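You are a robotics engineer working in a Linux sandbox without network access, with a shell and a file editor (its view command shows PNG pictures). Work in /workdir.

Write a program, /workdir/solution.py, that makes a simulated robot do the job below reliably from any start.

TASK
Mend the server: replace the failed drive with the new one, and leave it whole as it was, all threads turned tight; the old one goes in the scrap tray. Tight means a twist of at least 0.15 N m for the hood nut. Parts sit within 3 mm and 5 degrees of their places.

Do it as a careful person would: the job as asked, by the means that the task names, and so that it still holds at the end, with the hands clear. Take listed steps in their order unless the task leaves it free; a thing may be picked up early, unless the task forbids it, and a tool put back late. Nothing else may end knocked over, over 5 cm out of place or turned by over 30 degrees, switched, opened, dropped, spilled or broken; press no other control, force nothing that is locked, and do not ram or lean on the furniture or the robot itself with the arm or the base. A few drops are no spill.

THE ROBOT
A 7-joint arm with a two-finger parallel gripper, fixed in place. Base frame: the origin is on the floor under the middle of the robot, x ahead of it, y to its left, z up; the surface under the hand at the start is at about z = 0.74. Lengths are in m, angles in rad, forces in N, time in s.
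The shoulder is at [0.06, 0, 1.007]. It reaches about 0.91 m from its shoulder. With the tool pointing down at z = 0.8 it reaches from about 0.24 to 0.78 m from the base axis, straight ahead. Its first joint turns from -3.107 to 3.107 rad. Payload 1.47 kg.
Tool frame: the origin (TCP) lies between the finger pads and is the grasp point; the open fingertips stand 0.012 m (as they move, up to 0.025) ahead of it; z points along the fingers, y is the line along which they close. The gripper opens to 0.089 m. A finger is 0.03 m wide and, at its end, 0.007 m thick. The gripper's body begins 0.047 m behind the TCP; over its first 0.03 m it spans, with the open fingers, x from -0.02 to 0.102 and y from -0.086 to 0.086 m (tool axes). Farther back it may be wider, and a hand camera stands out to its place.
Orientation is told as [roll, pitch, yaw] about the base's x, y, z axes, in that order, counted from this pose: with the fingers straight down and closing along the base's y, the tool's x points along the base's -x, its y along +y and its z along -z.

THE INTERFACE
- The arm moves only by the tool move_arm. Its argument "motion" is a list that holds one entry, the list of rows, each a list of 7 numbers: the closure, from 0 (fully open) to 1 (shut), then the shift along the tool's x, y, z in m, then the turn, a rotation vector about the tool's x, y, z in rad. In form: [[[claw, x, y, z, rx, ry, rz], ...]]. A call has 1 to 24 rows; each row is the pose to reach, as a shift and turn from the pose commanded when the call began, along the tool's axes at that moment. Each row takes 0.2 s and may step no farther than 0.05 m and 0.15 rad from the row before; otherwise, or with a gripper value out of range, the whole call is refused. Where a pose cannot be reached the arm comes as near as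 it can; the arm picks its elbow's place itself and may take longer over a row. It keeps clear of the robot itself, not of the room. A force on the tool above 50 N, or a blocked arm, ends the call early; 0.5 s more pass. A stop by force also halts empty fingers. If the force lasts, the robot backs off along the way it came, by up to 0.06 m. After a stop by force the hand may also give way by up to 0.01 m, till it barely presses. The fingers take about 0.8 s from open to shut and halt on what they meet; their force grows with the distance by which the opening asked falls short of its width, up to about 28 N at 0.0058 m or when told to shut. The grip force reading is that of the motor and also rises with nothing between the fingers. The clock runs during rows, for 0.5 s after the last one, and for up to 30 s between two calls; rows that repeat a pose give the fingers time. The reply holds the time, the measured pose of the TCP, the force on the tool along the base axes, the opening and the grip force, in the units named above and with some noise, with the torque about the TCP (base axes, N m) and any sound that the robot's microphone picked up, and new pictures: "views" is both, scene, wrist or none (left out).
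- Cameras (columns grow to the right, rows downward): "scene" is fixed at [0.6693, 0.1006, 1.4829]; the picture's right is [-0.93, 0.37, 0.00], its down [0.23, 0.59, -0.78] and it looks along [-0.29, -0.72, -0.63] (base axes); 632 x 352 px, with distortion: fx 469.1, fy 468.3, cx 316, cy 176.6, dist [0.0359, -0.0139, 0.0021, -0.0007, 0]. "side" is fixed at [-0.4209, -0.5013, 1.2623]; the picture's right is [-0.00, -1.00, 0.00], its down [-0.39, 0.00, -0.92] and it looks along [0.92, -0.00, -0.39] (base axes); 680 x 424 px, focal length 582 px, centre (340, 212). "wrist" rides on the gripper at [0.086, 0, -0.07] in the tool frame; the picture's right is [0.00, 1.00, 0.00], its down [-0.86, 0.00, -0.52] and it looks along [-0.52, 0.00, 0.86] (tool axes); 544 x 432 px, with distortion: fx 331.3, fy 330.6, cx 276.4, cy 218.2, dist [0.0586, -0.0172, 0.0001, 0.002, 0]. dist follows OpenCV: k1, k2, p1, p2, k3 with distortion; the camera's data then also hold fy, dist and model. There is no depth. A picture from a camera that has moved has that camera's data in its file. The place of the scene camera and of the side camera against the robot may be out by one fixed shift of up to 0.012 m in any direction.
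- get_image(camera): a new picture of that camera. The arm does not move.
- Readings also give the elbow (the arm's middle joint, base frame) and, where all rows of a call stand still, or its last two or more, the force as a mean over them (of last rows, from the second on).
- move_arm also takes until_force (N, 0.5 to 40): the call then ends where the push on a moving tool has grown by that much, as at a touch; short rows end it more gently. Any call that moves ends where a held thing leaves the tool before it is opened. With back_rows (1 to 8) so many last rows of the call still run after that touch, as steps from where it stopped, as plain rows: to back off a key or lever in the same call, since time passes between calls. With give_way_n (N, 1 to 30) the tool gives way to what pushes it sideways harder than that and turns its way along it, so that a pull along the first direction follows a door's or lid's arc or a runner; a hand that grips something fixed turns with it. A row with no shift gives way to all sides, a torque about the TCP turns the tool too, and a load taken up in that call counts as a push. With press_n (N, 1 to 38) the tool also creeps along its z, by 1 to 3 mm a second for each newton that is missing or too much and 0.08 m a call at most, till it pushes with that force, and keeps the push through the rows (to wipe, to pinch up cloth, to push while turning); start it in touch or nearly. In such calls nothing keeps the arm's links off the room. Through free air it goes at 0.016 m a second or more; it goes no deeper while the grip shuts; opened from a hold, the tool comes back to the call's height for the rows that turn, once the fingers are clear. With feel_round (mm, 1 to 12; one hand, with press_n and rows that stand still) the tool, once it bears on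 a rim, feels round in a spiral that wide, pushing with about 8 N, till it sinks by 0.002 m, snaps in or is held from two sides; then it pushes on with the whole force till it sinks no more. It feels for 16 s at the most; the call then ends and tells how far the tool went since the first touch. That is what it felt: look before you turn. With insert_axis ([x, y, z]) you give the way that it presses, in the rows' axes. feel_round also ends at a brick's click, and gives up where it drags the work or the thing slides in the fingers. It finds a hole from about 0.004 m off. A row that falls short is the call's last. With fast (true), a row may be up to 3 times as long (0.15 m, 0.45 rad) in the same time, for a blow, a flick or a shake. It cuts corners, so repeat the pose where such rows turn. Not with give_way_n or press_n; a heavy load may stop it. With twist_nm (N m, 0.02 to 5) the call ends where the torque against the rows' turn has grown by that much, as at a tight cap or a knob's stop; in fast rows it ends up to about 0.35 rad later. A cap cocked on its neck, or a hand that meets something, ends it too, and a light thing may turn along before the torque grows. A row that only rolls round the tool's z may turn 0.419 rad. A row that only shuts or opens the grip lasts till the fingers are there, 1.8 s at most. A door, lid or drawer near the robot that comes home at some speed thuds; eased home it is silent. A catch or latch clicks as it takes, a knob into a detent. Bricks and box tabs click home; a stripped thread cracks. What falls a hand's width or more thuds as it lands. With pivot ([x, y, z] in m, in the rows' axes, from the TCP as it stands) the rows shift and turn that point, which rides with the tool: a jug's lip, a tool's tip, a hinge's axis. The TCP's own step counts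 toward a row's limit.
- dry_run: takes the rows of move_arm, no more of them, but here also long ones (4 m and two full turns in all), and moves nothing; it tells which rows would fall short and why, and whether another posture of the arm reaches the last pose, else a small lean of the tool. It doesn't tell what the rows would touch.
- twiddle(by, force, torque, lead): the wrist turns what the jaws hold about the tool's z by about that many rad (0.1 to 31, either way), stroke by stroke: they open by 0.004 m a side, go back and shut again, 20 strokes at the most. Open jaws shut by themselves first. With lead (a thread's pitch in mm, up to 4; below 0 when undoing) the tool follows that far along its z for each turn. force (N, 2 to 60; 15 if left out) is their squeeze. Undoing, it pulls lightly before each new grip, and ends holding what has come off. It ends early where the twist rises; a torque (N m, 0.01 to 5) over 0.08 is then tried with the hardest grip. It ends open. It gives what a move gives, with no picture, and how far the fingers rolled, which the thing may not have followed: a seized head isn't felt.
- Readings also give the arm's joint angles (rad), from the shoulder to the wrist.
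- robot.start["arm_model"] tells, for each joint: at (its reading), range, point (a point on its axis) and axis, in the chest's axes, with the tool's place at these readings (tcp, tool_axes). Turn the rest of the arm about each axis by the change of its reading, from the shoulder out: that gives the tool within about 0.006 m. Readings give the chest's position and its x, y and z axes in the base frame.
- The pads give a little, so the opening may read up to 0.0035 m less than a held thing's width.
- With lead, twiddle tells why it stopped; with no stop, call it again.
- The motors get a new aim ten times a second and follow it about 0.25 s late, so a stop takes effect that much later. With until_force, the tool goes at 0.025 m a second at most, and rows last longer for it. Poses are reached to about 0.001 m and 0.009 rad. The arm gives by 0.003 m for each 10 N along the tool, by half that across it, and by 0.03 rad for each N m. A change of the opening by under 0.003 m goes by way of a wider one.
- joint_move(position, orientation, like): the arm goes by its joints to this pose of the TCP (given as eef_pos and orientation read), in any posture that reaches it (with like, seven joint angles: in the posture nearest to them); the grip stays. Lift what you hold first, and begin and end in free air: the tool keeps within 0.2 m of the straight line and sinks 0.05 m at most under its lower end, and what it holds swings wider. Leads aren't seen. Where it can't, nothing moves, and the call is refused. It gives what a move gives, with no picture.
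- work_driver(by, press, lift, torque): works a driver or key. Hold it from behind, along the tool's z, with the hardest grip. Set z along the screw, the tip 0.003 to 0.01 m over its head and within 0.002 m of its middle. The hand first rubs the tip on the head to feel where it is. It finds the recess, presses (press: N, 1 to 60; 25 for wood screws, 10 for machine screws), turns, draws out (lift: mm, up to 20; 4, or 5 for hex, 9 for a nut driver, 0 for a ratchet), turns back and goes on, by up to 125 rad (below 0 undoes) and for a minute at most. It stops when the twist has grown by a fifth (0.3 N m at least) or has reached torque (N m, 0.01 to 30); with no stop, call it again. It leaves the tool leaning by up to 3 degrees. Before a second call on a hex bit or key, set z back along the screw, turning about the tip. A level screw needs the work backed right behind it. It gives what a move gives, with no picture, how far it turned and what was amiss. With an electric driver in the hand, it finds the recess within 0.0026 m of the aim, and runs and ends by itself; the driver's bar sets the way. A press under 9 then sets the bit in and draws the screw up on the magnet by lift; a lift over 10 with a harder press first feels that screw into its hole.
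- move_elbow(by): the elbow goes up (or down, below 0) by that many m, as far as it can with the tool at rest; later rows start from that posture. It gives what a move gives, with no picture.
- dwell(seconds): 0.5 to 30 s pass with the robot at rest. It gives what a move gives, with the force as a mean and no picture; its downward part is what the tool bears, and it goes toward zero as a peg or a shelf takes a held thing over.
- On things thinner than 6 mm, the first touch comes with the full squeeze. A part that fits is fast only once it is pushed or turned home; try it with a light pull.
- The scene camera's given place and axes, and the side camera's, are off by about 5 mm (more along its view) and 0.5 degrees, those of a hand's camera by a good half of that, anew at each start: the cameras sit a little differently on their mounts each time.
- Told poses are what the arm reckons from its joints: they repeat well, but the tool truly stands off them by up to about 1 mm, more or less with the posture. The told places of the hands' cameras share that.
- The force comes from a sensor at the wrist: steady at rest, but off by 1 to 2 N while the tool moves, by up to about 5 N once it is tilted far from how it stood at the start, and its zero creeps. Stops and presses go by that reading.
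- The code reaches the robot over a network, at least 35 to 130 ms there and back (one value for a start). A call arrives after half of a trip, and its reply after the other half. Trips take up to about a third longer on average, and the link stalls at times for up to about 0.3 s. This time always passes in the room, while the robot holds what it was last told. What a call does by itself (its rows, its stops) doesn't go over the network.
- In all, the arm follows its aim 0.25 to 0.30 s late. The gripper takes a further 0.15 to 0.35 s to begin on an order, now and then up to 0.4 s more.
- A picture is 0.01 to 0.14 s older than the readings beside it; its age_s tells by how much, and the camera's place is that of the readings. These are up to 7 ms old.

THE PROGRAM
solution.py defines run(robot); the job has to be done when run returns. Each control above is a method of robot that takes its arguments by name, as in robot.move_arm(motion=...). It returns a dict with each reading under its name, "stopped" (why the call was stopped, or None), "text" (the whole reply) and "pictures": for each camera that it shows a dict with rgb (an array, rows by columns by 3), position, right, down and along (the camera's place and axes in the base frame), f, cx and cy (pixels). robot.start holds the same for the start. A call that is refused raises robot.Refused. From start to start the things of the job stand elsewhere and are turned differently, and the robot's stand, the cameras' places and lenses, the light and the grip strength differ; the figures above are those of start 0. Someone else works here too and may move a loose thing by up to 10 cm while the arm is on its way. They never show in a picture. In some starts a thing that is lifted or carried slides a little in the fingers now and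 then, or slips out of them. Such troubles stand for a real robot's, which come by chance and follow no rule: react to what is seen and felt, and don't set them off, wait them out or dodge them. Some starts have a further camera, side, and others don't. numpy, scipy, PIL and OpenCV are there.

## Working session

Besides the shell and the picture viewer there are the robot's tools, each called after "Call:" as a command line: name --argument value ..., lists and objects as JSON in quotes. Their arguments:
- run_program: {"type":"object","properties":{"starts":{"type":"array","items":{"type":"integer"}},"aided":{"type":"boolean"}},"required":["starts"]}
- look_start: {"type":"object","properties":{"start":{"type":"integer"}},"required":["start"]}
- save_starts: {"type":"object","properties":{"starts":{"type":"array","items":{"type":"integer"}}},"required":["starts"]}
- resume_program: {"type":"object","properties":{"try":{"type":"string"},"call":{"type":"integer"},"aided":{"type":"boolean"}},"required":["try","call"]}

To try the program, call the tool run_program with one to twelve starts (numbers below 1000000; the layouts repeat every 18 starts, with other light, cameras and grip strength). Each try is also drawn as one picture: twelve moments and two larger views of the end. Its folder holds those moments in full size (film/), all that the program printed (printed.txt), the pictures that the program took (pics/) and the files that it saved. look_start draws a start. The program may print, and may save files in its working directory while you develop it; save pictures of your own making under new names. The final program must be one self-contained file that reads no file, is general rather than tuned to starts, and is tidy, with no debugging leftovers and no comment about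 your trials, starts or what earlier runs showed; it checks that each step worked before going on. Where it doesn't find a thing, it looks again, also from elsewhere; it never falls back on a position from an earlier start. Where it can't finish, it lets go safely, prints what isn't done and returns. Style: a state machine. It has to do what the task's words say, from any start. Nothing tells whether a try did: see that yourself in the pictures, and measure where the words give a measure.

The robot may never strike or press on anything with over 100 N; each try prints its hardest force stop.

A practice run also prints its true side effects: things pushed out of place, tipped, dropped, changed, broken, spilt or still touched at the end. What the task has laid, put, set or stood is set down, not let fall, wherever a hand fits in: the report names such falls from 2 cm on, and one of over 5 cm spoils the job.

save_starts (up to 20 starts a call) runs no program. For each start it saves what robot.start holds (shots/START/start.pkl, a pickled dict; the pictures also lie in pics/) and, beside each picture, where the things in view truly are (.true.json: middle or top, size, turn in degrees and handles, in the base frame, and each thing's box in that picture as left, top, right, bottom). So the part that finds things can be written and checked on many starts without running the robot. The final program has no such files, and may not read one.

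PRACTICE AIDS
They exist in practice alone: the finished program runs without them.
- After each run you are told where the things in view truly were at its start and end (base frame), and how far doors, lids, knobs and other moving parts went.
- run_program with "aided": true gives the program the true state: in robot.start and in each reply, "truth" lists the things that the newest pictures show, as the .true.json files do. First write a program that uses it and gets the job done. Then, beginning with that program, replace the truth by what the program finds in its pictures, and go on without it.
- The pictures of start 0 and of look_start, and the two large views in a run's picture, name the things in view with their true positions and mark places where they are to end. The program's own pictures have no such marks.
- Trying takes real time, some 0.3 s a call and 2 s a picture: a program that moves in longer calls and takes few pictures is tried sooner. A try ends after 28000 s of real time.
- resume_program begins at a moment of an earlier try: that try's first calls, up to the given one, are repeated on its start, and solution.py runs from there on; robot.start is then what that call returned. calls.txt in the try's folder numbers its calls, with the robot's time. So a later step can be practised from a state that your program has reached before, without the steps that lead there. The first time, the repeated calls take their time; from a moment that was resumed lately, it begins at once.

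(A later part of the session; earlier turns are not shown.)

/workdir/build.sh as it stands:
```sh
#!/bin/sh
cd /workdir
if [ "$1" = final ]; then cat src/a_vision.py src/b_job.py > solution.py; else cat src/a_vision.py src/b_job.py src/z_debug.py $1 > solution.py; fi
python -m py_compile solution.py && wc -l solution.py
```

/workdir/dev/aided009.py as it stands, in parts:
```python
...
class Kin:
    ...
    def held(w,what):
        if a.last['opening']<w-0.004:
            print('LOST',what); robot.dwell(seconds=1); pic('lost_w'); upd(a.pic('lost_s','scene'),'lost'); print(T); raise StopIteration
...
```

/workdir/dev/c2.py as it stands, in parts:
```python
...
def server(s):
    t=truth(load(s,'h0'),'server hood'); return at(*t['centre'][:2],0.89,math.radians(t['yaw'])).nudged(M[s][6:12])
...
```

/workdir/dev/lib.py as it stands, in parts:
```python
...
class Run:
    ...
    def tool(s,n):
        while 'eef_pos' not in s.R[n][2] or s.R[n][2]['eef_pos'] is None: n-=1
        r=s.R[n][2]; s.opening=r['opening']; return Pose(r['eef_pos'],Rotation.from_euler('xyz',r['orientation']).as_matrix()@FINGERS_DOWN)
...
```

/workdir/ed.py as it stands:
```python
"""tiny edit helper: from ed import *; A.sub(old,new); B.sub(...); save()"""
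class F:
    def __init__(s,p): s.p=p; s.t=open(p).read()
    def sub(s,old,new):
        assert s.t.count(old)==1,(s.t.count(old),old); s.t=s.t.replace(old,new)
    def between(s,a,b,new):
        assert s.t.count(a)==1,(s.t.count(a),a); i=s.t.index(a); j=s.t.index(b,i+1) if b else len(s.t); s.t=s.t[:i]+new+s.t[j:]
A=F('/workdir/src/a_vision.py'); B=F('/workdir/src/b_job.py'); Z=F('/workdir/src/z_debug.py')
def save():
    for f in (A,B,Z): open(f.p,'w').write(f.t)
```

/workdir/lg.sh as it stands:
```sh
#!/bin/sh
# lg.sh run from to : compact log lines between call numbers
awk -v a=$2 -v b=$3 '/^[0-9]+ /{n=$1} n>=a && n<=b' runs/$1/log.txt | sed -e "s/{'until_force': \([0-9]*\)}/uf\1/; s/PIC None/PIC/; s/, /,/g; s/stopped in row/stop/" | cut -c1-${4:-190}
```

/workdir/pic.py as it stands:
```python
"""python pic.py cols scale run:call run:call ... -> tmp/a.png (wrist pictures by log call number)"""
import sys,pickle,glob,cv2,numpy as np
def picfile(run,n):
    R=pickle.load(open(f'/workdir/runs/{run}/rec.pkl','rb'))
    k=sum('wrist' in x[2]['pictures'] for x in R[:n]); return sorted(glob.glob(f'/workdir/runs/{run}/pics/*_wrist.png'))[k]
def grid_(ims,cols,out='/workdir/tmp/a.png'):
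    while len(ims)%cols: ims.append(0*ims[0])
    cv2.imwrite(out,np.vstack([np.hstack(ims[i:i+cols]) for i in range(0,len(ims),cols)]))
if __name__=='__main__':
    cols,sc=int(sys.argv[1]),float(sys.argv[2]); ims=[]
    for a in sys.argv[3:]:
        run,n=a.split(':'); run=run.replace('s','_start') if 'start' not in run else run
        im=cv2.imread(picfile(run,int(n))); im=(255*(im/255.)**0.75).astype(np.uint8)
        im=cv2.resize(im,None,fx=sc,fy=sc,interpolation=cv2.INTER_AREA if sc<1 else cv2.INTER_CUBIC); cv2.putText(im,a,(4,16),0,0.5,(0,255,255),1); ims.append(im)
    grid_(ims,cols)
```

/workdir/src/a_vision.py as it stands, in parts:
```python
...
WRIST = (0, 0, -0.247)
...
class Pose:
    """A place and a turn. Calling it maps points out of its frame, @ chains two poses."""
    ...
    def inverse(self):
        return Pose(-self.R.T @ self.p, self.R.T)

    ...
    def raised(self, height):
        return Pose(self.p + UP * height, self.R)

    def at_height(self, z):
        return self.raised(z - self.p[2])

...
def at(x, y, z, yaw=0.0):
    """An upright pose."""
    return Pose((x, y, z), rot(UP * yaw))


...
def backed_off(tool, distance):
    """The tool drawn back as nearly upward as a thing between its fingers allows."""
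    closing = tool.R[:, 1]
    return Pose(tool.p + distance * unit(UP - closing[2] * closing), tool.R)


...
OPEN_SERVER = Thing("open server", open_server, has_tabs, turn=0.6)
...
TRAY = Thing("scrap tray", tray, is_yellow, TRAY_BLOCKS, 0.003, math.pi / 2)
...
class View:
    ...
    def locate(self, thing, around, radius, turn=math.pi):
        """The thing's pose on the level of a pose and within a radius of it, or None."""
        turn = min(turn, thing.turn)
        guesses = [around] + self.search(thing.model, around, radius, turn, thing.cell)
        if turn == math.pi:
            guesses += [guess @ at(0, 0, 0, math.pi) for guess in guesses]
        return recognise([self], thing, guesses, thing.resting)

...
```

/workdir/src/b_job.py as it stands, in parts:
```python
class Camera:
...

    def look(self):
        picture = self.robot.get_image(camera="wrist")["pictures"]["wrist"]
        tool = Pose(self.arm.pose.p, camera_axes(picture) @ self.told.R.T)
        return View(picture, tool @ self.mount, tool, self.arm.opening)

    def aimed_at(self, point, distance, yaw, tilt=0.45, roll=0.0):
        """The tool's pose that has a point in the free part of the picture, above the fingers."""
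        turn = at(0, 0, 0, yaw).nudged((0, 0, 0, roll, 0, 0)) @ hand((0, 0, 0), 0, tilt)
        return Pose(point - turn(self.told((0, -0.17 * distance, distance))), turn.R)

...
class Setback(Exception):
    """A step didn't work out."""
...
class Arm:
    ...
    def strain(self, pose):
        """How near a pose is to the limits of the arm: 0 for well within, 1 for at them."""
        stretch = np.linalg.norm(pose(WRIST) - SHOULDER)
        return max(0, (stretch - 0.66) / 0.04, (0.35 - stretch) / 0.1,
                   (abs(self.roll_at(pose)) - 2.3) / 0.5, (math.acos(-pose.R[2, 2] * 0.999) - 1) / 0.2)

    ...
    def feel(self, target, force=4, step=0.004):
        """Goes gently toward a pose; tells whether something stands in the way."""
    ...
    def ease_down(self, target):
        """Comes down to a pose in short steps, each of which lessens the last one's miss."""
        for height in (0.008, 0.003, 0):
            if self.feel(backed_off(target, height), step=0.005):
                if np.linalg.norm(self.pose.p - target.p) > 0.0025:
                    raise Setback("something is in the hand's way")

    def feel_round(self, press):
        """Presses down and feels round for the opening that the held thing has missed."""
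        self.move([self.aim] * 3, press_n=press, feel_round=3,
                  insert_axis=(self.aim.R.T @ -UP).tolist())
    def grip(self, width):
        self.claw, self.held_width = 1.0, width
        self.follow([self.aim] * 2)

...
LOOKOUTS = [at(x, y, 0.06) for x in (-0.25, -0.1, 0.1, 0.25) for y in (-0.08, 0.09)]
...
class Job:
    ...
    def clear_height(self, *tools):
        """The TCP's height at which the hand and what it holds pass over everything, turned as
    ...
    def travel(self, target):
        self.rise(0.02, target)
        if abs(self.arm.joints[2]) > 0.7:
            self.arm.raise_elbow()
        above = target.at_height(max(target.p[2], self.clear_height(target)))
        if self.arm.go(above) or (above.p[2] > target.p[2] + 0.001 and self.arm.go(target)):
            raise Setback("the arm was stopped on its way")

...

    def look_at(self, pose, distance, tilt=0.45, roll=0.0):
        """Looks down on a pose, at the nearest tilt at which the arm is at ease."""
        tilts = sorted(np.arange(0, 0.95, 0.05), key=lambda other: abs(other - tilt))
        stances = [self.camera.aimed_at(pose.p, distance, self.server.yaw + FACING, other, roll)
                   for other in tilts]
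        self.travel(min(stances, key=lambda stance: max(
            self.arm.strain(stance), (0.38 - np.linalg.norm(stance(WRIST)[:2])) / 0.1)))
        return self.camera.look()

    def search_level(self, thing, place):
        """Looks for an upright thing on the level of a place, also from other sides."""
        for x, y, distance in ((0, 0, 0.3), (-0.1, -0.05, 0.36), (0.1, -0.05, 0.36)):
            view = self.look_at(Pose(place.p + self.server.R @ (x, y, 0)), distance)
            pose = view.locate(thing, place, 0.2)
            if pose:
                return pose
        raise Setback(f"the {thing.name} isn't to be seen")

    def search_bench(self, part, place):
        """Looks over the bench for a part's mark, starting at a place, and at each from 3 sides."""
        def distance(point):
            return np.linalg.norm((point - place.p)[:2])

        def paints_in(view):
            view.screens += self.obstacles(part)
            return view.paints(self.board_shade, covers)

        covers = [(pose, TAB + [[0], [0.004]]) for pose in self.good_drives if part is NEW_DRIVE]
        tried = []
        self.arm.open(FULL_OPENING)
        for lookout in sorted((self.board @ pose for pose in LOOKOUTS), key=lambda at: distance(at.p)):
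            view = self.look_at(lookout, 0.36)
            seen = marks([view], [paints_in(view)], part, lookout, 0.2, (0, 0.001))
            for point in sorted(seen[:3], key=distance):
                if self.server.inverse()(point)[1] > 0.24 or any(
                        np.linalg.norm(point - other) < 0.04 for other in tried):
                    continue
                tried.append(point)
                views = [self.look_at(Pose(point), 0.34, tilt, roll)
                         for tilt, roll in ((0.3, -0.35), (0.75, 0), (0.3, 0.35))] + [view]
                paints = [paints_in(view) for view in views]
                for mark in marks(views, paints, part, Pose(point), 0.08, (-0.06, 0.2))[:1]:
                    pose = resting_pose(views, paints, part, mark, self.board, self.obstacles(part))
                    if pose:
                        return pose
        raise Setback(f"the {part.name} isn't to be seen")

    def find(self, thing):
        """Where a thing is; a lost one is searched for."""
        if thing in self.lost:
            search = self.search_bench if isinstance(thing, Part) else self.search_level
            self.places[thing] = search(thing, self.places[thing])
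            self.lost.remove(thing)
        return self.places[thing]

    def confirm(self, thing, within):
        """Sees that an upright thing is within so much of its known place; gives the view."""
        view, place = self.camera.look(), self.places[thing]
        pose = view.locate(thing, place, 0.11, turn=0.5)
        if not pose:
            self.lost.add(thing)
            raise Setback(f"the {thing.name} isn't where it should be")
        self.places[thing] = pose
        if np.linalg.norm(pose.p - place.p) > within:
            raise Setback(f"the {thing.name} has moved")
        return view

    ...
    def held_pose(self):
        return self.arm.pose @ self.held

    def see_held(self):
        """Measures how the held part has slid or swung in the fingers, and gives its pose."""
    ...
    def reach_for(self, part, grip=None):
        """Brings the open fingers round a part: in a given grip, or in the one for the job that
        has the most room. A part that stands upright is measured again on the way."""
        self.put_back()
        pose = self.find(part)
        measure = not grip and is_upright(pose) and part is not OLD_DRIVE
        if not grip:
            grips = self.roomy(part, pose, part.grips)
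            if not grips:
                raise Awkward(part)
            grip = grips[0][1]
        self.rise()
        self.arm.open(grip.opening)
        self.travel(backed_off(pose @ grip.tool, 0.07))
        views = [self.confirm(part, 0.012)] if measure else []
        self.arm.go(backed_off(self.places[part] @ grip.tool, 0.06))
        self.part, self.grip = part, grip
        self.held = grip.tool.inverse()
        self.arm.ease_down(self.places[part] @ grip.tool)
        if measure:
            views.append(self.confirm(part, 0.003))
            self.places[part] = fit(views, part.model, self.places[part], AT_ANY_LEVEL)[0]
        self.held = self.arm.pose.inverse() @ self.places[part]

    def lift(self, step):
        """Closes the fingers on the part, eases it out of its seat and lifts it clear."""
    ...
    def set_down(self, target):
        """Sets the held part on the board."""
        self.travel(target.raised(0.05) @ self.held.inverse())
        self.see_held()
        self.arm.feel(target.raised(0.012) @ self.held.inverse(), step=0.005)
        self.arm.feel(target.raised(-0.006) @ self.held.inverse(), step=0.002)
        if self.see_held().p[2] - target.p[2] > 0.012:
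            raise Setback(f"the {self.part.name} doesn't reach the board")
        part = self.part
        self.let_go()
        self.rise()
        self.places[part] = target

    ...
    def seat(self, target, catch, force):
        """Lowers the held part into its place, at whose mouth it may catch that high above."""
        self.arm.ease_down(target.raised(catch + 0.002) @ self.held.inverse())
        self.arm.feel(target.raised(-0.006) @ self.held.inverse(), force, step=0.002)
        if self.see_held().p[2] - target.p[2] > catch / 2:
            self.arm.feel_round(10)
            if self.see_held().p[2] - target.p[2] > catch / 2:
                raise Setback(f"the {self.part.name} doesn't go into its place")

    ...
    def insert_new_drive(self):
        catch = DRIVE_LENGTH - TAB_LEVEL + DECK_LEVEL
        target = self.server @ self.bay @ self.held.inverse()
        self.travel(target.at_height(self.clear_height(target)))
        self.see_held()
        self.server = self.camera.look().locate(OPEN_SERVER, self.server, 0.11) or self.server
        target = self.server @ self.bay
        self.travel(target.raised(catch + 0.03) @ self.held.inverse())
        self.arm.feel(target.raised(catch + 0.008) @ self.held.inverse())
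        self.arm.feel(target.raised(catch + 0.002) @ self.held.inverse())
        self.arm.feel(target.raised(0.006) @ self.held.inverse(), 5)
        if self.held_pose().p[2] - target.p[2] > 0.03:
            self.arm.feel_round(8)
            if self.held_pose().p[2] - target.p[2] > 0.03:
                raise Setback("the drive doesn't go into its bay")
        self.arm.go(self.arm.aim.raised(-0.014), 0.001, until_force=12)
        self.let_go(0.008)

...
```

```bash
cd /workdir; cp -r src tmp/src_v3; python - <<'E'
from ed import *
B.sub("""        self.part, self.grip = part, grip
        self.held = grip.tool.inverse()
        self.arm.ease_down(self.places[part] @ grip.tool)
        if measure:
""","""        if not self.arm.ease_down(self.places[part] @ grip.tool):
            self.lost.add(part)
            raise Setback(f"something is in the way round the {part.name}")
        if measure:
""")
B.sub("""        self.held = self.arm.pose.inverse() @ self.places[part]

""","""        self.part, self.grip = part, grip
        self.held = self.arm.pose.inverse() @ self.places[part]

""")
B.sub('''        """Comes down to a pose in short steps, each of which lessens the last one's miss."""
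        for height in (0.008, 0.003, 0):
            if self.feel(backed_off(target, height), step=0.005):
                if np.linalg.norm(self.pose.p - target.p) > 0.0025:
                    raise Setback("something is in the hand's way")
''','''        """Comes down to a pose in short steps, each of which lessens the last one's miss.

        Tells whether it got there.
        """
        for height in (0.008, 0.003, 0):
            if self.feel(backed_off(target, height), step=0.005):
                break
        return np.linalg.norm(self.pose.p - target.p) < 0.0025
''')
B.sub("""        self.arm.ease_down(target.raised(catch + 0.002) @ self.held.inverse())
""","""        if not self.arm.ease_down(target.raised(catch + 0.002) @ self.held.inverse()):
            raise Setback(f"something is in the {self.part.name}'s way")
""")
B.sub("""        for lookout in sorted((self.board @ pose for pose in LOOKOUTS), key=lambda at: distance(at.p)):
""","""        lookouts = [self.board @ pose for pose in LOOKOUTS]
        for lookout in sorted(lookouts, key=lambda pose: distance(pose.p)):
""")
save()
E
./build.sh
```

```text
1635 solution.py
```

Call:
run_program --starts '[15,16,17,18]' --aided true

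```text
start 15: the program ran to its end; ended at 424 s after 168 calls; force stops 0; side effects: none; picture: runs/017_start15/film.png
truly, at the start (base frame, m): server hood middle [0.477, -0.406, 0.879], turned -135.0 degrees; drive middle [0.385, -0.554, 0.81], turned -135.0 degrees; hood nut middle [0.434, -0.448, 0.899], turned -135.0 degrees; scrap tray top [0.222, -0.561, 0.752], turned -45.0 degrees
truly, at the end (base frame, m): server hood middle [0.619, -0.238, 0.779], turned -135.0 degrees; drive middle [0.519, -0.364, 0.822], turned -135.0 degrees; drive middle [0.498, -0.384, 0.822], turned -135.0 degrees; drive middle [0.385, -0.554, 0.81], turned -135.0 degrees; drive middle [0.457, -0.425, 0.822], turned -135.0 degrees; hood nut middle [0.3, -0.44, 0.757], turned 165.0 degrees; failed drive middle [0.478, -0.405, 0.822], turned -135.0 degrees; scrap tray top [0.222, -0.561, 0.752], turned -45.0 degrees; server middle [0.477, -0.406, 0.825], turned -135.0 degrees; brown work board middle [0.462, -0.392, 0.761], turned -135.0 degrees; leaflet middle [0.648, -0.688, 0.873], turned -138.0 degrees; scrap tray middle [0.222, -0.561, 0.762], turned -45.0 degrees
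Trying to lay it in the scrap tray: the scrap tray isn't where it should be
Trying to lay it in the scrap tray: the scrap tray isn't where it should be
Trying to lay it in the scrap tray: the scrap tray isn't where it should be
Trying to lay it in the scrap tray: the scrap tray isn't where it should be
Trying to lay it in the scrap tray: the scrap tray isn't where it should be
Trying to lay it in the scrap tray: the scrap tray isn't where it should be
Trying to lay it in the scrap tray: the scrap tray isn't where it should be
Not done: lay it in the scrap tray; fetch the new drive; put it in the empty bay; press it home; fetch the hood; put the hood back on; fetch the nut; set it on the stud; turn it tight

start 16: the program ran to its end; ended at 415 s after 169 calls; force stops 0; side effects: none; picture: runs/017_start16/film.png
truly, at the start (base frame, m): server hood middle [0.406, -0.335, 0.879], turned -135.0 degrees; drive middle [0.314, -0.484, 0.81], turned -135.0 degrees; hood nut middle [0.363, -0.378, 0.899], turned -135.0 degrees; scrap tray top [0.151, -0.491, 0.752], turned -45.0 degrees; scrap tray middle [0.151, -0.491, 0.762], turned -45.0 degrees; server middle [0.406, -0.335, 0.825], turned -135.0 degrees
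truly, at the end (base frame, m): server hood middle [0.551, -0.169, 0.779], turned -135.0 degrees; drive middle [0.448, -0.293, 0.822], turned -135.0 degrees; drive middle [0.428, -0.313, 0.822], turned -135.0 degrees; drive middle [0.314, -0.484, 0.81], turned -135.0 degrees; drive middle [0.387, -0.354, 0.822], turned -135.0 degrees; hood nut middle [0.229, -0.371, 0.757], turned 150.0 degrees; failed drive middle [0.407, -0.334, 0.822], turned -135.0 degrees; scrap tray top [0.151, -0.491, 0.752], turned -45.0 degrees; server middle [0.406, -0.335, 0.825], turned -135.0 degrees; brown work board middle [0.392, -0.321, 0.761], turned -135.0 degrees; leaflet middle [0.617, -0.563, 0.873], turned -145.0 degrees; scrap tray middle [0.151, -0.491, 0.762], turned -45.0 degrees
Trying to lay it in the scrap tray: the scrap tray isn't where it should be
Trying to lay it in the scrap tray: the scrap tray isn't where it should be
Trying to lay it in the scrap tray: the scrap tray isn't where it should be
Trying to lay it in the scrap tray: the scrap tray isn't where it should be
Trying to lay it in the scrap tray: the scrap tray isn't where it should be
Trying to lay it in the scrap tray: the scrap tray isn't where it should be
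Trying to lay it in the scrap tray: the scrap tray isn't where it should be
Not done: lay it in the scrap tray; fetch the new drive; put it in the empty bay; press it home; fetch the hood; put the hood back on; fetch the nut; set it on the stud; turn it tight

start 17: the program ran to its end; ended at 473 s after 194 calls; force stops 0; side effects: none; picture: runs/017_start17/film.png
truly, at the start (base frame, m): server hood middle [0.335, -0.406, 0.879], turned -135.0 degrees; drive middle [0.243, -0.554, 0.81], turned -135.0 degrees; hood nut middle [0.293, -0.448, 0.899], turned -135.0 degrees; scrap tray top [0.08, -0.561, 0.752], turned -45.0 degrees; server middle [0.335, -0.406, 0.825], turned -135.0 degrees; brown work board middle [0.321, -0.392, 0.761], turned -135.0 degrees
truly, at the end (base frame, m): server hood middle [0.477, -0.237, 0.779], turned -135.0 degrees; drive middle [0.378, -0.364, 0.822], turned -135.0 degrees; drive middle [0.357, -0.384, 0.822], turned -135.0 degrees; drive middle [0.243, -0.554, 0.81], turned -135.0 degrees; drive middle [0.316, -0.425, 0.822], turned -135.0 degrees; hood nut middle [0.158, -0.44, 0.757], turned 165.0 degrees; failed drive middle [0.365, -0.374, 0.893], turned -142.0 degrees; scrap tray top [0.08, -0.561, 0.752], turned -45.0 degrees; server middle [0.335, -0.406, 0.825], turned -135.0 degrees; brown work board middle [0.321, -0.392, 0.761], turned -135.0 degrees; leaflet middle [0.602, -0.602, 0.873], turned -140.0 degrees; scrap tray middle [0.08, -0.561, 0.762], turned -45.0 degrees
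Trying to lift the hood off: the part isn't in the fingers
Trying to lay it in the scrap tray: the scrap tray isn't where it should be
Trying to lay it in the scrap tray: the scrap tray isn't where it should be
Trying to lay it in the scrap tray: the scrap tray isn't where it should be
Trying to lay it in the scrap tray: the scrap tray isn't where it should be
Trying to lay it in the scrap tray: the scrap tray isn't where it should be
Trying to lay it in the scrap tray: the scrap tray isn't where it should be
Trying to lay it in the scrap tray: the scrap tray isn't where it should be
Not done: lay it in the scrap tray; fetch the new drive; put it in the empty bay; press it home; fetch the hood; put the hood back on; fetch the nut; set it on the stud; turn it tight

start 18: the program ran to its end; ended at 426 s after 165 calls; force stops 0; side effects: none; picture: runs/017_start18/film.png
truly, at the start (base frame, m): server hood middle [0.406, -0.477, 0.879], turned -135.0 degrees; drive middle [0.314, -0.625, 0.81], turned -135.0 degrees; hood nut middle [0.363, -0.519, 0.899], turned -135.0 degrees; scrap tray top [0.257, -0.699, 0.752], turned 144.0 degrees
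truly, at the end (base frame, m): server hood middle [0.555, -0.313, 0.779], turned -135.0 degrees; drive middle [0.448, -0.434, 0.822], turned -135.0 degrees; drive middle [0.428, -0.455, 0.822], turned -135.0 degrees; drive middle [0.314, -0.625, 0.81], turned -135.0 degrees; drive middle [0.387, -0.496, 0.822], turned -135.0 degrees; hood nut middle [0.229, -0.514, 0.757], turned 165.0 degrees; failed drive middle [0.407, -0.475, 0.822], turned -135.0 degrees; scrap tray top [0.257, -0.699, 0.752], turned 144.0 degrees; server middle [0.406, -0.477, 0.825], turned -135.0 degrees; brown work board middle [0.392, -0.462, 0.761], turned -135.0 degrees; leaflet middle [0.692, -0.631, 0.873], turned -142.0 degrees; scrap tray middle [0.257, -0.699, 0.762], turned 144.0 degrees
Trying to lay it in the scrap tray: the scrap tray isn't where it should be
Trying to lay it in the scrap tray: the scrap tray isn't where it should be
Trying to lay it in the scrap tray: the scrap tray isn't where it should be
Trying to lay it in the scrap tray: the scrap tray isn't where it should be
Trying to lay it in the scrap tray: the scrap tray isn't where it should be
Trying to lay it in the scrap tray: the scrap tray isn't where it should be
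Trying to lay it in the scrap tray: the scrap tray isn't where it should be
Not done: lay it in the scrap tray; fetch the new drive; put it in the empty bay; press it home; fetch the hood; put the hood back on; fetch the nut; set it on the stud; turn it tight
```

```bash
cd /workdir; grep -n "==\|!!\|see \|held\|take\|FOUND\|PLAN" runs/017_start15/log.txt | cut -c1-170 | head -60; grep -B2 -m1 "see scrap tray NONE" runs/017_start1[568]/log.txt | cut -c1-150
```

```text
1:== find_server
2:   see server 1.00 [480.5, -400.4, 901.4, 0.0, 0.0, -134.8] other 1.00
3:   see server 0.88 [446.1, -409.5, 889.5, 0.0, 0.0, -135.8] other 0.87
6:   see server 1.00 [472.0, -406.6, 886.2, 0.0, 0.0, -134.9] other 1.00
7:== calibrate
10:   see server 1.00 [-0.1, -0.4, -0.7, 0.0, 0.0, 0.0] other 1.00
13:   see server 0.95 [0.7, 6.0, 0.9, 0.0, 0.0, 0.1] other 0.95
16:   see server 1.00 [-0.1, -2.2, 0.5, 0.0, 0.0, 0.1] other 1.00
19:   see server 0.96 [-8.7, -0.7, 0.8, 0.0, 0.0, 0.0] other 0.96
21:== survey
24:   see new drive 0.97 [169.6, 40.5, -18.0, 0.0, 0.0, -0.2] other 0.77
27:   see scrap tray 1.00 [289.9, -68.9, -114.0, 0.0, 0.0, 0.0] other 0.64
31:== unscrew_nut
37:   see nut 0.89 [59.9, 0.4, 18.0, 0.0, 0.0, -0.0] other 0.23
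43:   see nut 0.89 [60.3, -0.1, 18.0, 0.0, 0.0, 1.3] other 0.16
48:32 twid 0 {'by': -31, 'lead': -1, 'force': 20} 232.5 [0.4344, -0.4481, 0.9285] [-0.009, 0.0, -1.315] F [0.0, 0.5, -0.4] w 0.0253 J [-0.9, 0.4, 0.1, -2.7] fingers rolle
49:   take nut [59.6, 0.2, 29.8, 0.0, 0.5, 149.9] w 0.025 off [0.0, 0.0, 0.0, 0.0, 0.0, 0.0]
53:== park_nut
58:   held nut 0.71 [149.9, -99.8, -73.6, -0.0, 0.1, -60.2] slip [-0.0, -0.0, 0.5, -0.0, 0.0, 0.0]
63:   held nut 0.69 [150.0, -100.3, -123.2, -0.0, 0.0, -60.0] slip [0.0, -0.0, 0.5, -0.0, 0.0, 0.0]
67:   see nut 0.91 [149.1, -100.6, -124.0, 0.0, 0.0, -60.0] other 0.29
68:== lift_hood
74:   see hood 0.95 [-0.2, -0.2, 0.4, 0.0, 0.0, 0.0] other 0.93
80:   see hood 0.77 [-0.4, -0.0, 0.3, 0.0, 0.0, 0.0] other 0.62
81:   take hood [-0.3, -0.1, 0.3, 0.0, 0.0, 0.1] w 0.014 off [0.0, -0.3, 0.6, 0.1, -0.1, -0.1]
85:== park_hood
89:   held hood 0.87 [-219.7, -19.7, -50.7, -0.1, -0.0, -0.0] slip [0.0, -0.1, 0.3, 0.0, -0.2, -0.2]
94:   held hood 0.95 [-219.6, -19.1, -99.8, -0.1, -0.1, -0.1] slip [0.0, -0.1, 0.4, -0.0, -0.3, -0.2]
98:   see hood 1.00 [-219.7, -19.1, -99.3, 0.0, 0.0, -0.1] other 0.75
99:== pull_old_drive
102:   see open server 0.92 [0.1, 0.2, 0.0, 0.0, 0.0, 0.1] other 0.15
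109:   take failed drive [-2.0, 0.0, -6.0, 0.0, 0.0, 0.0] w 0.04 off [-0.0, -0.0, -0.3, 0.0, -0.1, -0.2]
113:== scrap_old_drive
115:   held failed drive 0.86 [-1.2, -0.2, 160.7, 0.1, 0.4, -0.3] slip [0.6, 0.1, -0.1, 0.2, 0.3, -0.4]
119:   held failed drive 0.83 [289.0, -125.5, -22.4, -1.5, 78.1, -91.8] slip [0.5, 0.1, -0.2, 0.1, 0.2, -0.5]
121:   see scrap tray NONE other 0.39
122:!! SETBACK scrap_old_drive the scrap tray isn't where it should be
123:== scrap_old_drive
125:   held failed drive 0.83 [289.0, -125.5, -22.4, -1.6, 78.1, -92.0] slip [0.4, 0.1, -0.2, 0.1, 0.2, -0.5]
130:   see scrap tray NONE other 0.58
134:   see scrap tray 0.70 [290.2, -69.9, -114.0, 0.0, 0.0, -0.0] other 0.55
138:   held failed drive 0.82 [289.9, -125.5, -22.4, -1.4, 73.9, -91.3] slip [-0.2, 0.1, -0.3, 0.1, -4.3, -0.5]
140:   see scrap tray NONE other 0.47
141:!! SETBACK scrap_old_drive the scrap tray isn't where it should be
142:== scrap_old_drive
144:   held failed drive 0.82 [289.9, -125.5, -22.4, -1.4, 73.9, -91.3] slip [-0.2, 0.1, -0.3, 0.1, -4.3, -0.5]
150:   see scrap tray NONE other 0.59
154:   see scrap tray 0.72 [290.1, -69.7, -114.0, 0.0, 0.0, -0.0] other 0.59
158:   held failed drive 0.82 [290.2, -122.6, -13.6, -2.3, 72.2, -92.3] slip [-0.5, 0.1, -0.3, 0.1, -5.7, -0.5]
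160:   see scrap tray NONE other 0.48
161:!! SETBACK scrap_old_drive the scrap tray isn't where it should be
162:== scrap_old_drive
164:   held failed drive 0.82 [290.2, -122.6, -13.6, -2.3, 72.2, -92.3] slip [-0.5, 0.1, -0.3, 0.1, -5.7, -0.5]
169:   see scrap tray NONE other 0.56
173:   see scrap tray 0.69 [290.2, -69.8, -114.0, 0.0, 0.0, -0.1] other 0.57
177:   held failed drive 0.84 [290.5, -122.1, -10.3, -1.9, 70.6, -92.1] slip [-0.8, 0.1, -0.5, 0.1, -7.3, -0.5]
179:   see scrap tray NONE other 0.47
180:!! SETBACK scrap_old_drive the scrap tray isn't where it should be
181:== scrap_old_drive
183:   held failed drive 0.83 [290.5, -122.1, -10.3, -1.9, 70.6, -92.0] slip [-0.8, 0.1, -0.5, 0.1, -7.3, -0.5]
runs/017_start15/log.txt-   held failed drive 0.83 [289.0, -125.5, -22.4, -1.5, 78.1, -91.8] slip [0.5, 0.1, -0.2, 0.1, 0.2, -0.5]
runs/017_start15/log.txt-85 PIC None
runs/017_start15/log.txt:   see scrap tray NONE other 0.39
--
runs/017_start16/log.txt-   held failed drive 0.84 [289.6, -125.8, -22.2, 0.1, 73.2, -89.9] slip [-0.4, 0.0, -0.9, -0.0, -4.8, -0.1]
runs/017_start16/log.txt-85 PIC None
runs/017_start16/log.txt:   see scrap tray NONE other 0.43
--
runs/017_start18/log.txt-   held failed drive 0.81 [271.8, -4.1, -22.9, -1.9, 78.2, -83.3] slip [0.3, 0.2, 0.7, 0.1, 0.3, -0.4]
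runs/017_start18/log.txt-84 PIC None
runs/017_start18/log.txt:   see scrap tray NONE other 0.56
```

```bash
cd /workdir; python pic.py 3 0.8 017s15:84 017s15:85 017s18:84 017s16:85 017s15:91 017s15:94; ./lg.sh 017_start15 80 100 150
```

```text
80 move 17  314.4 [0.4833,-0.3991,1.0607] [-0.002,-0.522,-2.355] F [0.2,0.7,-2.6] w 0.04 J [-0.4,0.5,-0.2,-1.4] 
== scrap_old_drive
81 PIC
   held failed drive 0.86 [-1.2,-0.2,160.7,0.1,0.4,-0.3] slip [0.6,0.1,-0.1,0.2,0.3,-0.4]
82 move 22  319.7 [0.1772,-0.5145,1.0613] [0.003,0.836,2.353] F [-0.1,0.5,-2.2] w 0.04 J [-0.9,-0.3,-0.6,-1.2] 
83 move 7  321.7 [0.1774,-0.5152,0.8777] [0.003,0.836,2.354] F [-0.2,0.4,-2.0] w 0.04 J [-0.8,0.2,-0.7,-2.1] 
84 PIC
   held failed drive 0.83 [289.0,-125.5,-22.4,-1.5,78.1,-91.8] slip [0.5,0.1,-0.2,0.1,0.2,-0.5]
85 PIC
   see scrap tray NONE other 0.39
!! SETBACK scrap_old_drive the scrap tray isn't where it should be
== scrap_old_drive
86 PIC
   held failed drive 0.83 [289.0,-125.5,-22.4,-1.6,78.1,-92.0] slip [0.4,0.1,-0.2,0.1,0.2,-0.5]
87 move 8  324.5 [0.1772,-0.5154,1.0147] [0.002,0.841,2.353] F [-0.1,0.5,-2.1] w 0.04 J [-0.8,-0.2,-0.6,-1.4] 
88 move 4  326.0 [0.1734,-0.5116,1.0137] [0.0,0.452,2.351] F [-0.2,0.5,-2.6] w 0.04 J [-0.9,-0.1,-0.5,-0.8] 
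89 move 2  327.0 [0.1728,-0.5115,0.9786] [0.002,0.454,2.351] F [-0.1,0.2,-2.0] w 0.04 J [-0.9,-0.1,-0.5,-0.9] 
90 PIC
   see scrap tray NONE other 0.58
91 move 4  328.8 [0.1733,-0.5119,1.0242] [0.0,0.452,2.351] F [-0.4,0.2,-1.9] w 0.04 J [-0.9,-0.1,-0.5,-0.8] 
92 move 5  330.5 [0.2247,-0.4216,1.0454] [0.002,0.348,2.353] F [-0.1,0.3,-2.3] w 0.04 J [-0.9,-0.3,-0.3,-0.5] 
93 PIC
   see scrap tray 0.70 [290.2,-69.9,-114.0,0.0,0.0,-0.0] other 0.55
94 move 5  332.5 [0.1769,-0.516,1.0234] [-0.002,0.833,2.354] F [-0.1,0.5,-2.3] w 0.04 J [-0.6,-0.3,-0.8,-1.3] 
95 move 6  334.3 [0.1766,-0.5157,0.877] [0.002,0.841,2.36] F [-0.1,0.7,-2.2] w 0.04 J [-0.5,0.2,-1.0,-2.1] 
96 PIC
   held failed drive 0.82 [289.9,-125.5,-22.4,-1.4,73.9,-91.3] slip [-0.2,0.1,-0.3,0.1,-4.3,-0.5]
97 PIC
   see scrap tray NONE other 0.47
!! SETBACK scrap_old_drive the scrap tray isn't where it should be
== scrap_old_drive
98 PIC
   held failed drive 0.82 [289.9,-125.5,-22.4,-1.4,73.9,-91.3] slip [-0.2,0.1,-0.3,0.1,-4.3,-0.5]
99 move 9  337.4 [0.1768,-0.5158,1.0216] [0.003,0.836,2.358] F [0.1,0.2,-2.1] w 0.04 J [-0.6,-0.3,-0.8,-1.3] 
100 move 0 {'by': 0.3} 338.7 [0.177,-0.5157,1.0216] [0.003,0.836,2.358] F [-0.3,0.8,-2.0] w 0.04 J [-1.1,-0.2,-0.4,-1.5] 
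```

View /workdir/tmp/a.png

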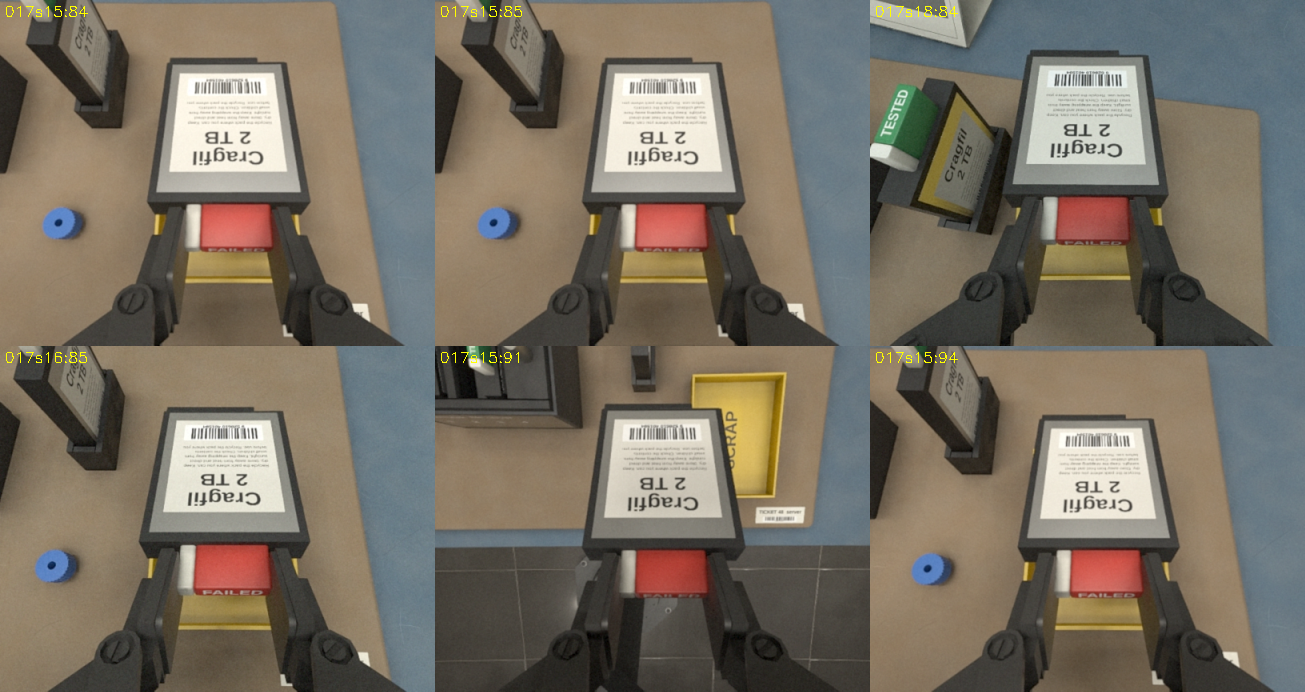

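```bash
cd /workdir; python - <<'E'
from ed import *
B.sub('''    def look_at(self, pose, distance, tilt=0.45, roll=0.0):
''','''    def look(self):
        """Takes a picture, in which a held part counts as hiding what is behind it."""
        view = self.camera.look()
        if self.part:
            view.screens.append((self.held_pose(), self.part.blocks))
        return view

    def look_at(self, pose, distance, tilt=0.45, roll=0.0):
''')
B.sub('''        self.travel(min(stances, key=lambda stance: max(
            self.arm.strain(stance), (0.38 - np.linalg.norm(stance(WRIST)[:2])) / 0.1)))
        return self.camera.look()
''','''        stance = min(stances, key=lambda stance: max(
            self.arm.strain(stance), (0.38 - np.linalg.norm(stance(WRIST)[:2])) / 0.1))
        self.travel(stance.at_height(max(stance.p[2], self.clear_height(stance))))
        return self.look()
''')
B.sub("((0, 0, 0.3), (-0.1, -0.05, 0.36), (0.1, -0.05, 0.36))","((0, 0, 0.3), (-0.14, -0.03, 0.36), (0.14, -0.03, 0.36))")
B.sub('''    def confirm(self, thing, within):
        """Sees that an upright thing is within so much of its known place; gives the view."""
        view, place = self.camera.look(), self.places[thing]
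''','''    def confirm(self, thing, within, view=None):
        """Sees that an upright thing is within so much of its known place; gives the view."""
        view, place = view or self.look(), self.places[thing]
''')
B.sub('''        self.see_held()
        place = self.find(TRAY)
''','''        self.see_held()
        beside = Pose(self.find(TRAY).p - 0.14 * self.server.R[:, 0])
        self.confirm(TRAY, 0.11, self.look_at(beside, 0.34))
        place = self.places[TRAY]
''')
B.sub('''        self.see_held()
        self.confirm(TRAY, 0.004)
''','''        self.see_held()
''')
B.sub("self.server = self.camera.look().locate(OPEN_SERVER, self.server, 0.11) or self.server","self.server = self.look().locate(OPEN_SERVER, self.server, 0.11) or self.server")
save()
E
./build.sh; grep -n "==\|!!\|see \|held\|take\|FOUND\|PLAN" runs/017_start17/log.txt | cut -c1-170 | sed -n 22,48p
```

```text
1644 solution.py
67:== lift_hood
73:   see hood 0.94 [0.2, 0.1, 0.6, 0.0, 0.0, -0.0] other 0.95
79:   see hood 0.80 [-0.0, -0.1, 0.3, 0.0, 0.0, 0.0] other 0.73
80:   take hood [0.0, 0.0, 0.4, 0.0, 0.0, -0.0] w 0.014 off [-0.4, -0.3, 0.5, -0.1, -0.3, 0.0]
83:58 move 8  273.3 [0.3384, -0.4032, 0.9973] [0.003, 0.001, 0.782] F [0.3, 0.2, -0.2] w 0.0 J [-0.7, 0.1, -0.2, 1.4] stopped in row 8: the held thing left the tool; the 
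84:!! SETBACK lift_hood the part isn't in the fingers
86:== lift_hood
96:   FOUND hood 0.98 tilt 0 yaw 0 [0, 0, -9] ('err', [1, 0, 2], 'true tilt', 0)
102:   see hood 0.94 [-0.3, -0.2, 0.6, -0.0, 0.0, 0.1] other 0.84
108:   see hood 0.78 [-0.2, -0.1, 0.2, -0.0, 0.0, 0.1] other 0.69
109:   take hood [-0.3, -0.1, 0.3, -0.0, 0.0, 0.1] w 0.014 off [0.3, -0.5, 0.2, 0.1, -0.2, -0.1]
113:== park_hood
117:   held hood 0.88 [-219.8, -20.1, -50.7, 0.1, -0.0, 0.1] slip [0.3, -0.1, 0.1, 0.2, -0.2, -0.1]
122:   held hood 0.97 [-219.7, -19.0, -99.8, 0.0, -0.0, 0.1] slip [0.3, -0.1, 0.0, 0.1, -0.3, -0.1]
126:   see hood 1.00 [-220.2, -19.2, -99.2, 0.0, 0.0, -0.4] other 0.72
127:== pull_old_drive
130:   see open server 0.81 [0.2, 0.2, 0.0, 0.0, 0.0, 0.0] other 0.14
137:   take failed drive [-2.0, -0.0, -6.0, 0.0, 0.0, 0.0] w 0.04 off [0.2, 0.2, -0.5, -0.1, -0.1, -0.4]
141:== scrap_old_drive
143:   held failed drive 0.85 [-1.8, 0.3, 161.4, -0.0, 0.5, -0.3] slip [0.7, 0.2, -0.2, -0.0, 0.4, -0.5]
147:   held failed drive 0.83 [290.2, -125.3, -22.6, -2.4, 77.8, -92.4] slip [0.6, 0.1, -0.2, -0.0, -0.1, -0.5]
149:   see scrap tray NONE other 0.36
150:!! SETBACK scrap_old_drive the scrap tray isn't where it should be
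151:== scrap_old_drive
153:   held failed drive 0.84 [290.2, -125.2, -22.6, -2.5, 77.8, -92.5] slip [0.6, 0.2, -0.2, -0.0, -0.1, -0.5]
159:   see scrap tray NONE other 0.54
163:   see scrap tray 0.64 [290.1, -69.2, -114.0, 0.0, 0.0, 0.1] other 0.55
```

Call:
run_program --starts '[15,16,17,18]' --aided true

```text
start 15: the program ran to its end; ended at 626 s after 182 calls; force stops 0; side effects: none; picture: runs/018_start15/film.png
truly, at the start (base frame, m): server hood middle [0.477, -0.406, 0.879], turned -135.0 degrees; drive middle [0.385, -0.554, 0.81], turned -135.0 degrees; hood nut middle [0.434, -0.448, 0.899], turned -135.0 degrees; scrap tray top [0.222, -0.561, 0.752], turned -45.0 degrees
truly, at the end (base frame, m): server hood middle [0.476, -0.406, 0.879], turned -135.0 degrees; drive middle [0.478, -0.405, 0.822], turned -135.0 degrees; hood nut middle [0.434, -0.448, 0.899], turned -163.0 degrees; failed drive middle [0.225, -0.564, 0.76], turned 146.0 degrees; scrap tray top [0.222, -0.561, 0.752], turned -45.0 degrees; server middle [0.476, -0.406, 0.825], turned -135.0 degrees; brown work board middle [0.462, -0.392, 0.761], turned -135.0 degrees; scrap tray middle [0.222, -0.561, 0.762], turned -45.0 degrees; leaflet middle [0.648, -0.688, 0.873], turned -138.0 degrees
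Job done.

start 16: the program ran to its end; ended at 656 s after 207 calls; force stops 0; side effects: none; picture: runs/018_start16/film.png
truly, at the start (base frame, m): server hood middle [0.406, -0.335, 0.879], turned -135.0 degrees; drive middle [0.314, -0.484, 0.81], turned -135.0 degrees; hood nut middle [0.363, -0.378, 0.899], turned -135.0 degrees; scrap tray top [0.151, -0.491, 0.752], turned -45.0 degrees; scrap tray middle [0.151, -0.491, 0.762], turned -45.0 degrees; server middle [0.406, -0.335, 0.825], turned -135.0 degrees
truly, at the end (base frame, m): server hood middle [0.406, -0.335, 0.879], turned -135.0 degrees; drive middle [0.407, -0.334, 0.822], turned -135.0 degrees; hood nut middle [0.363, -0.377, 0.899], turned -161.0 degrees; failed drive middle [0.154, -0.495, 0.76], turned 135.0 degrees; scrap tray top [0.151, -0.491, 0.752], turned -45.0 degrees; server middle [0.406, -0.335, 0.825], turned -135.0 degrees; brown work board middle [0.392, -0.321, 0.761], turned -135.0 degrees; scrap tray middle [0.151, -0.491, 0.762], turned -45.0 degrees; leaflet middle [0.617, -0.563, 0.873], turned -145.0 degrees
Trying to fetch the new drive: the part isn't in the fingers
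Job done.

start 17: the program ran to its end; ended at 581 s after 187 calls; force stops 0; side effects: none; picture: runs/018_start17/film.png
truly, at the start (base frame, m): server hood middle [0.335, -0.406, 0.879], turned -135.0 degrees; drive middle [0.243, -0.554, 0.81], turned -135.0 degrees; hood nut middle [0.293, -0.448, 0.899], turned -135.0 degrees; scrap tray top [0.08, -0.561, 0.752], turned -45.0 degrees; server middle [0.335, -0.406, 0.825], turned -135.0 degrees; brown work board middle [0.321, -0.392, 0.761], turned -135.0 degrees
truly, at the end (base frame, m): server hood middle [0.476, -0.236, 0.779], turned -135.0 degrees; drive middle [0.377, -0.363, 0.822], turned -135.0 degrees; drive middle [0.356, -0.383, 0.822], turned -135.0 degrees; drive middle [0.254, -0.565, 0.812], turned -135.0 degrees; drive middle [0.315, -0.424, 0.822], turned -135.0 degrees; hood nut middle [0.158, -0.442, 0.757], turned 165.0 degrees; failed drive middle [0.084, -0.566, 0.76], turned 141.0 degrees; scrap tray top [0.08, -0.561, 0.752], turned -45.0 degrees; server middle [0.334, -0.405, 0.825], turned -135.0 degrees; scrap tray middle [0.08, -0.561, 0.762], turned -45.0 degrees; brown work board middle [0.321, -0.392, 0.761], turned -135.0 degrees; leaflet middle [0.602, -0.602, 0.873], turned -140.0 degrees
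Trying to put it in the empty bay: the drive doesn't go into its bay
Trying to put it in the empty bay: the drive doesn't go into its bay
Trying to put it in the empty bay: the drive doesn't go into its bay
Trying to put it in the empty bay: the drive doesn't go into its bay
Trying to put it in the empty bay: the drive doesn't go into its bay
Trying to put it in the empty bay: the drive doesn't go into its bay
Trying to put it in the empty bay: the drive doesn't go into its bay
Not done: put it in the empty bay; press it home; fetch the hood; put the hood back on; fetch the nut; set it on the stud; turn it tight

start 18: the program ran to its end; ended at 708 s after 222 calls; force stops 0; side effects: none; picture: runs/018_start18/film.png
truly, at the start (base frame, m): server hood middle [0.406, -0.477, 0.879], turned -135.0 degrees; drive middle [0.314, -0.625, 0.81], turned -135.0 degrees; hood nut middle [0.363, -0.519, 0.899], turned -135.0 degrees; scrap tray top [0.257, -0.699, 0.752], turned 144.0 degrees
truly, at the end (base frame, m): server hood middle [0.406, -0.477, 0.879], turned -135.0 degrees; drive middle [0.407, -0.475, 0.822], turned -135.0 degrees; hood nut middle [0.363, -0.519, 0.899], turned -151.0 degrees; failed drive middle [0.259, -0.702, 0.76], turned 141.0 degrees; scrap tray top [0.257, -0.699, 0.752], turned 144.0 degrees; server middle [0.406, -0.477, 0.825], turned -135.0 degrees; brown work board middle [0.392, -0.462, 0.761], turned -135.0 degrees; scrap tray middle [0.257, -0.699, 0.762], turned 144.0 degrees; leaflet middle [0.692, -0.631, 0.873], turned -142.0 degrees
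Trying to pull the failed drive: the part isn't in the fingers
Trying to fetch the new drive: the part isn't in the fingers
Job done.
```

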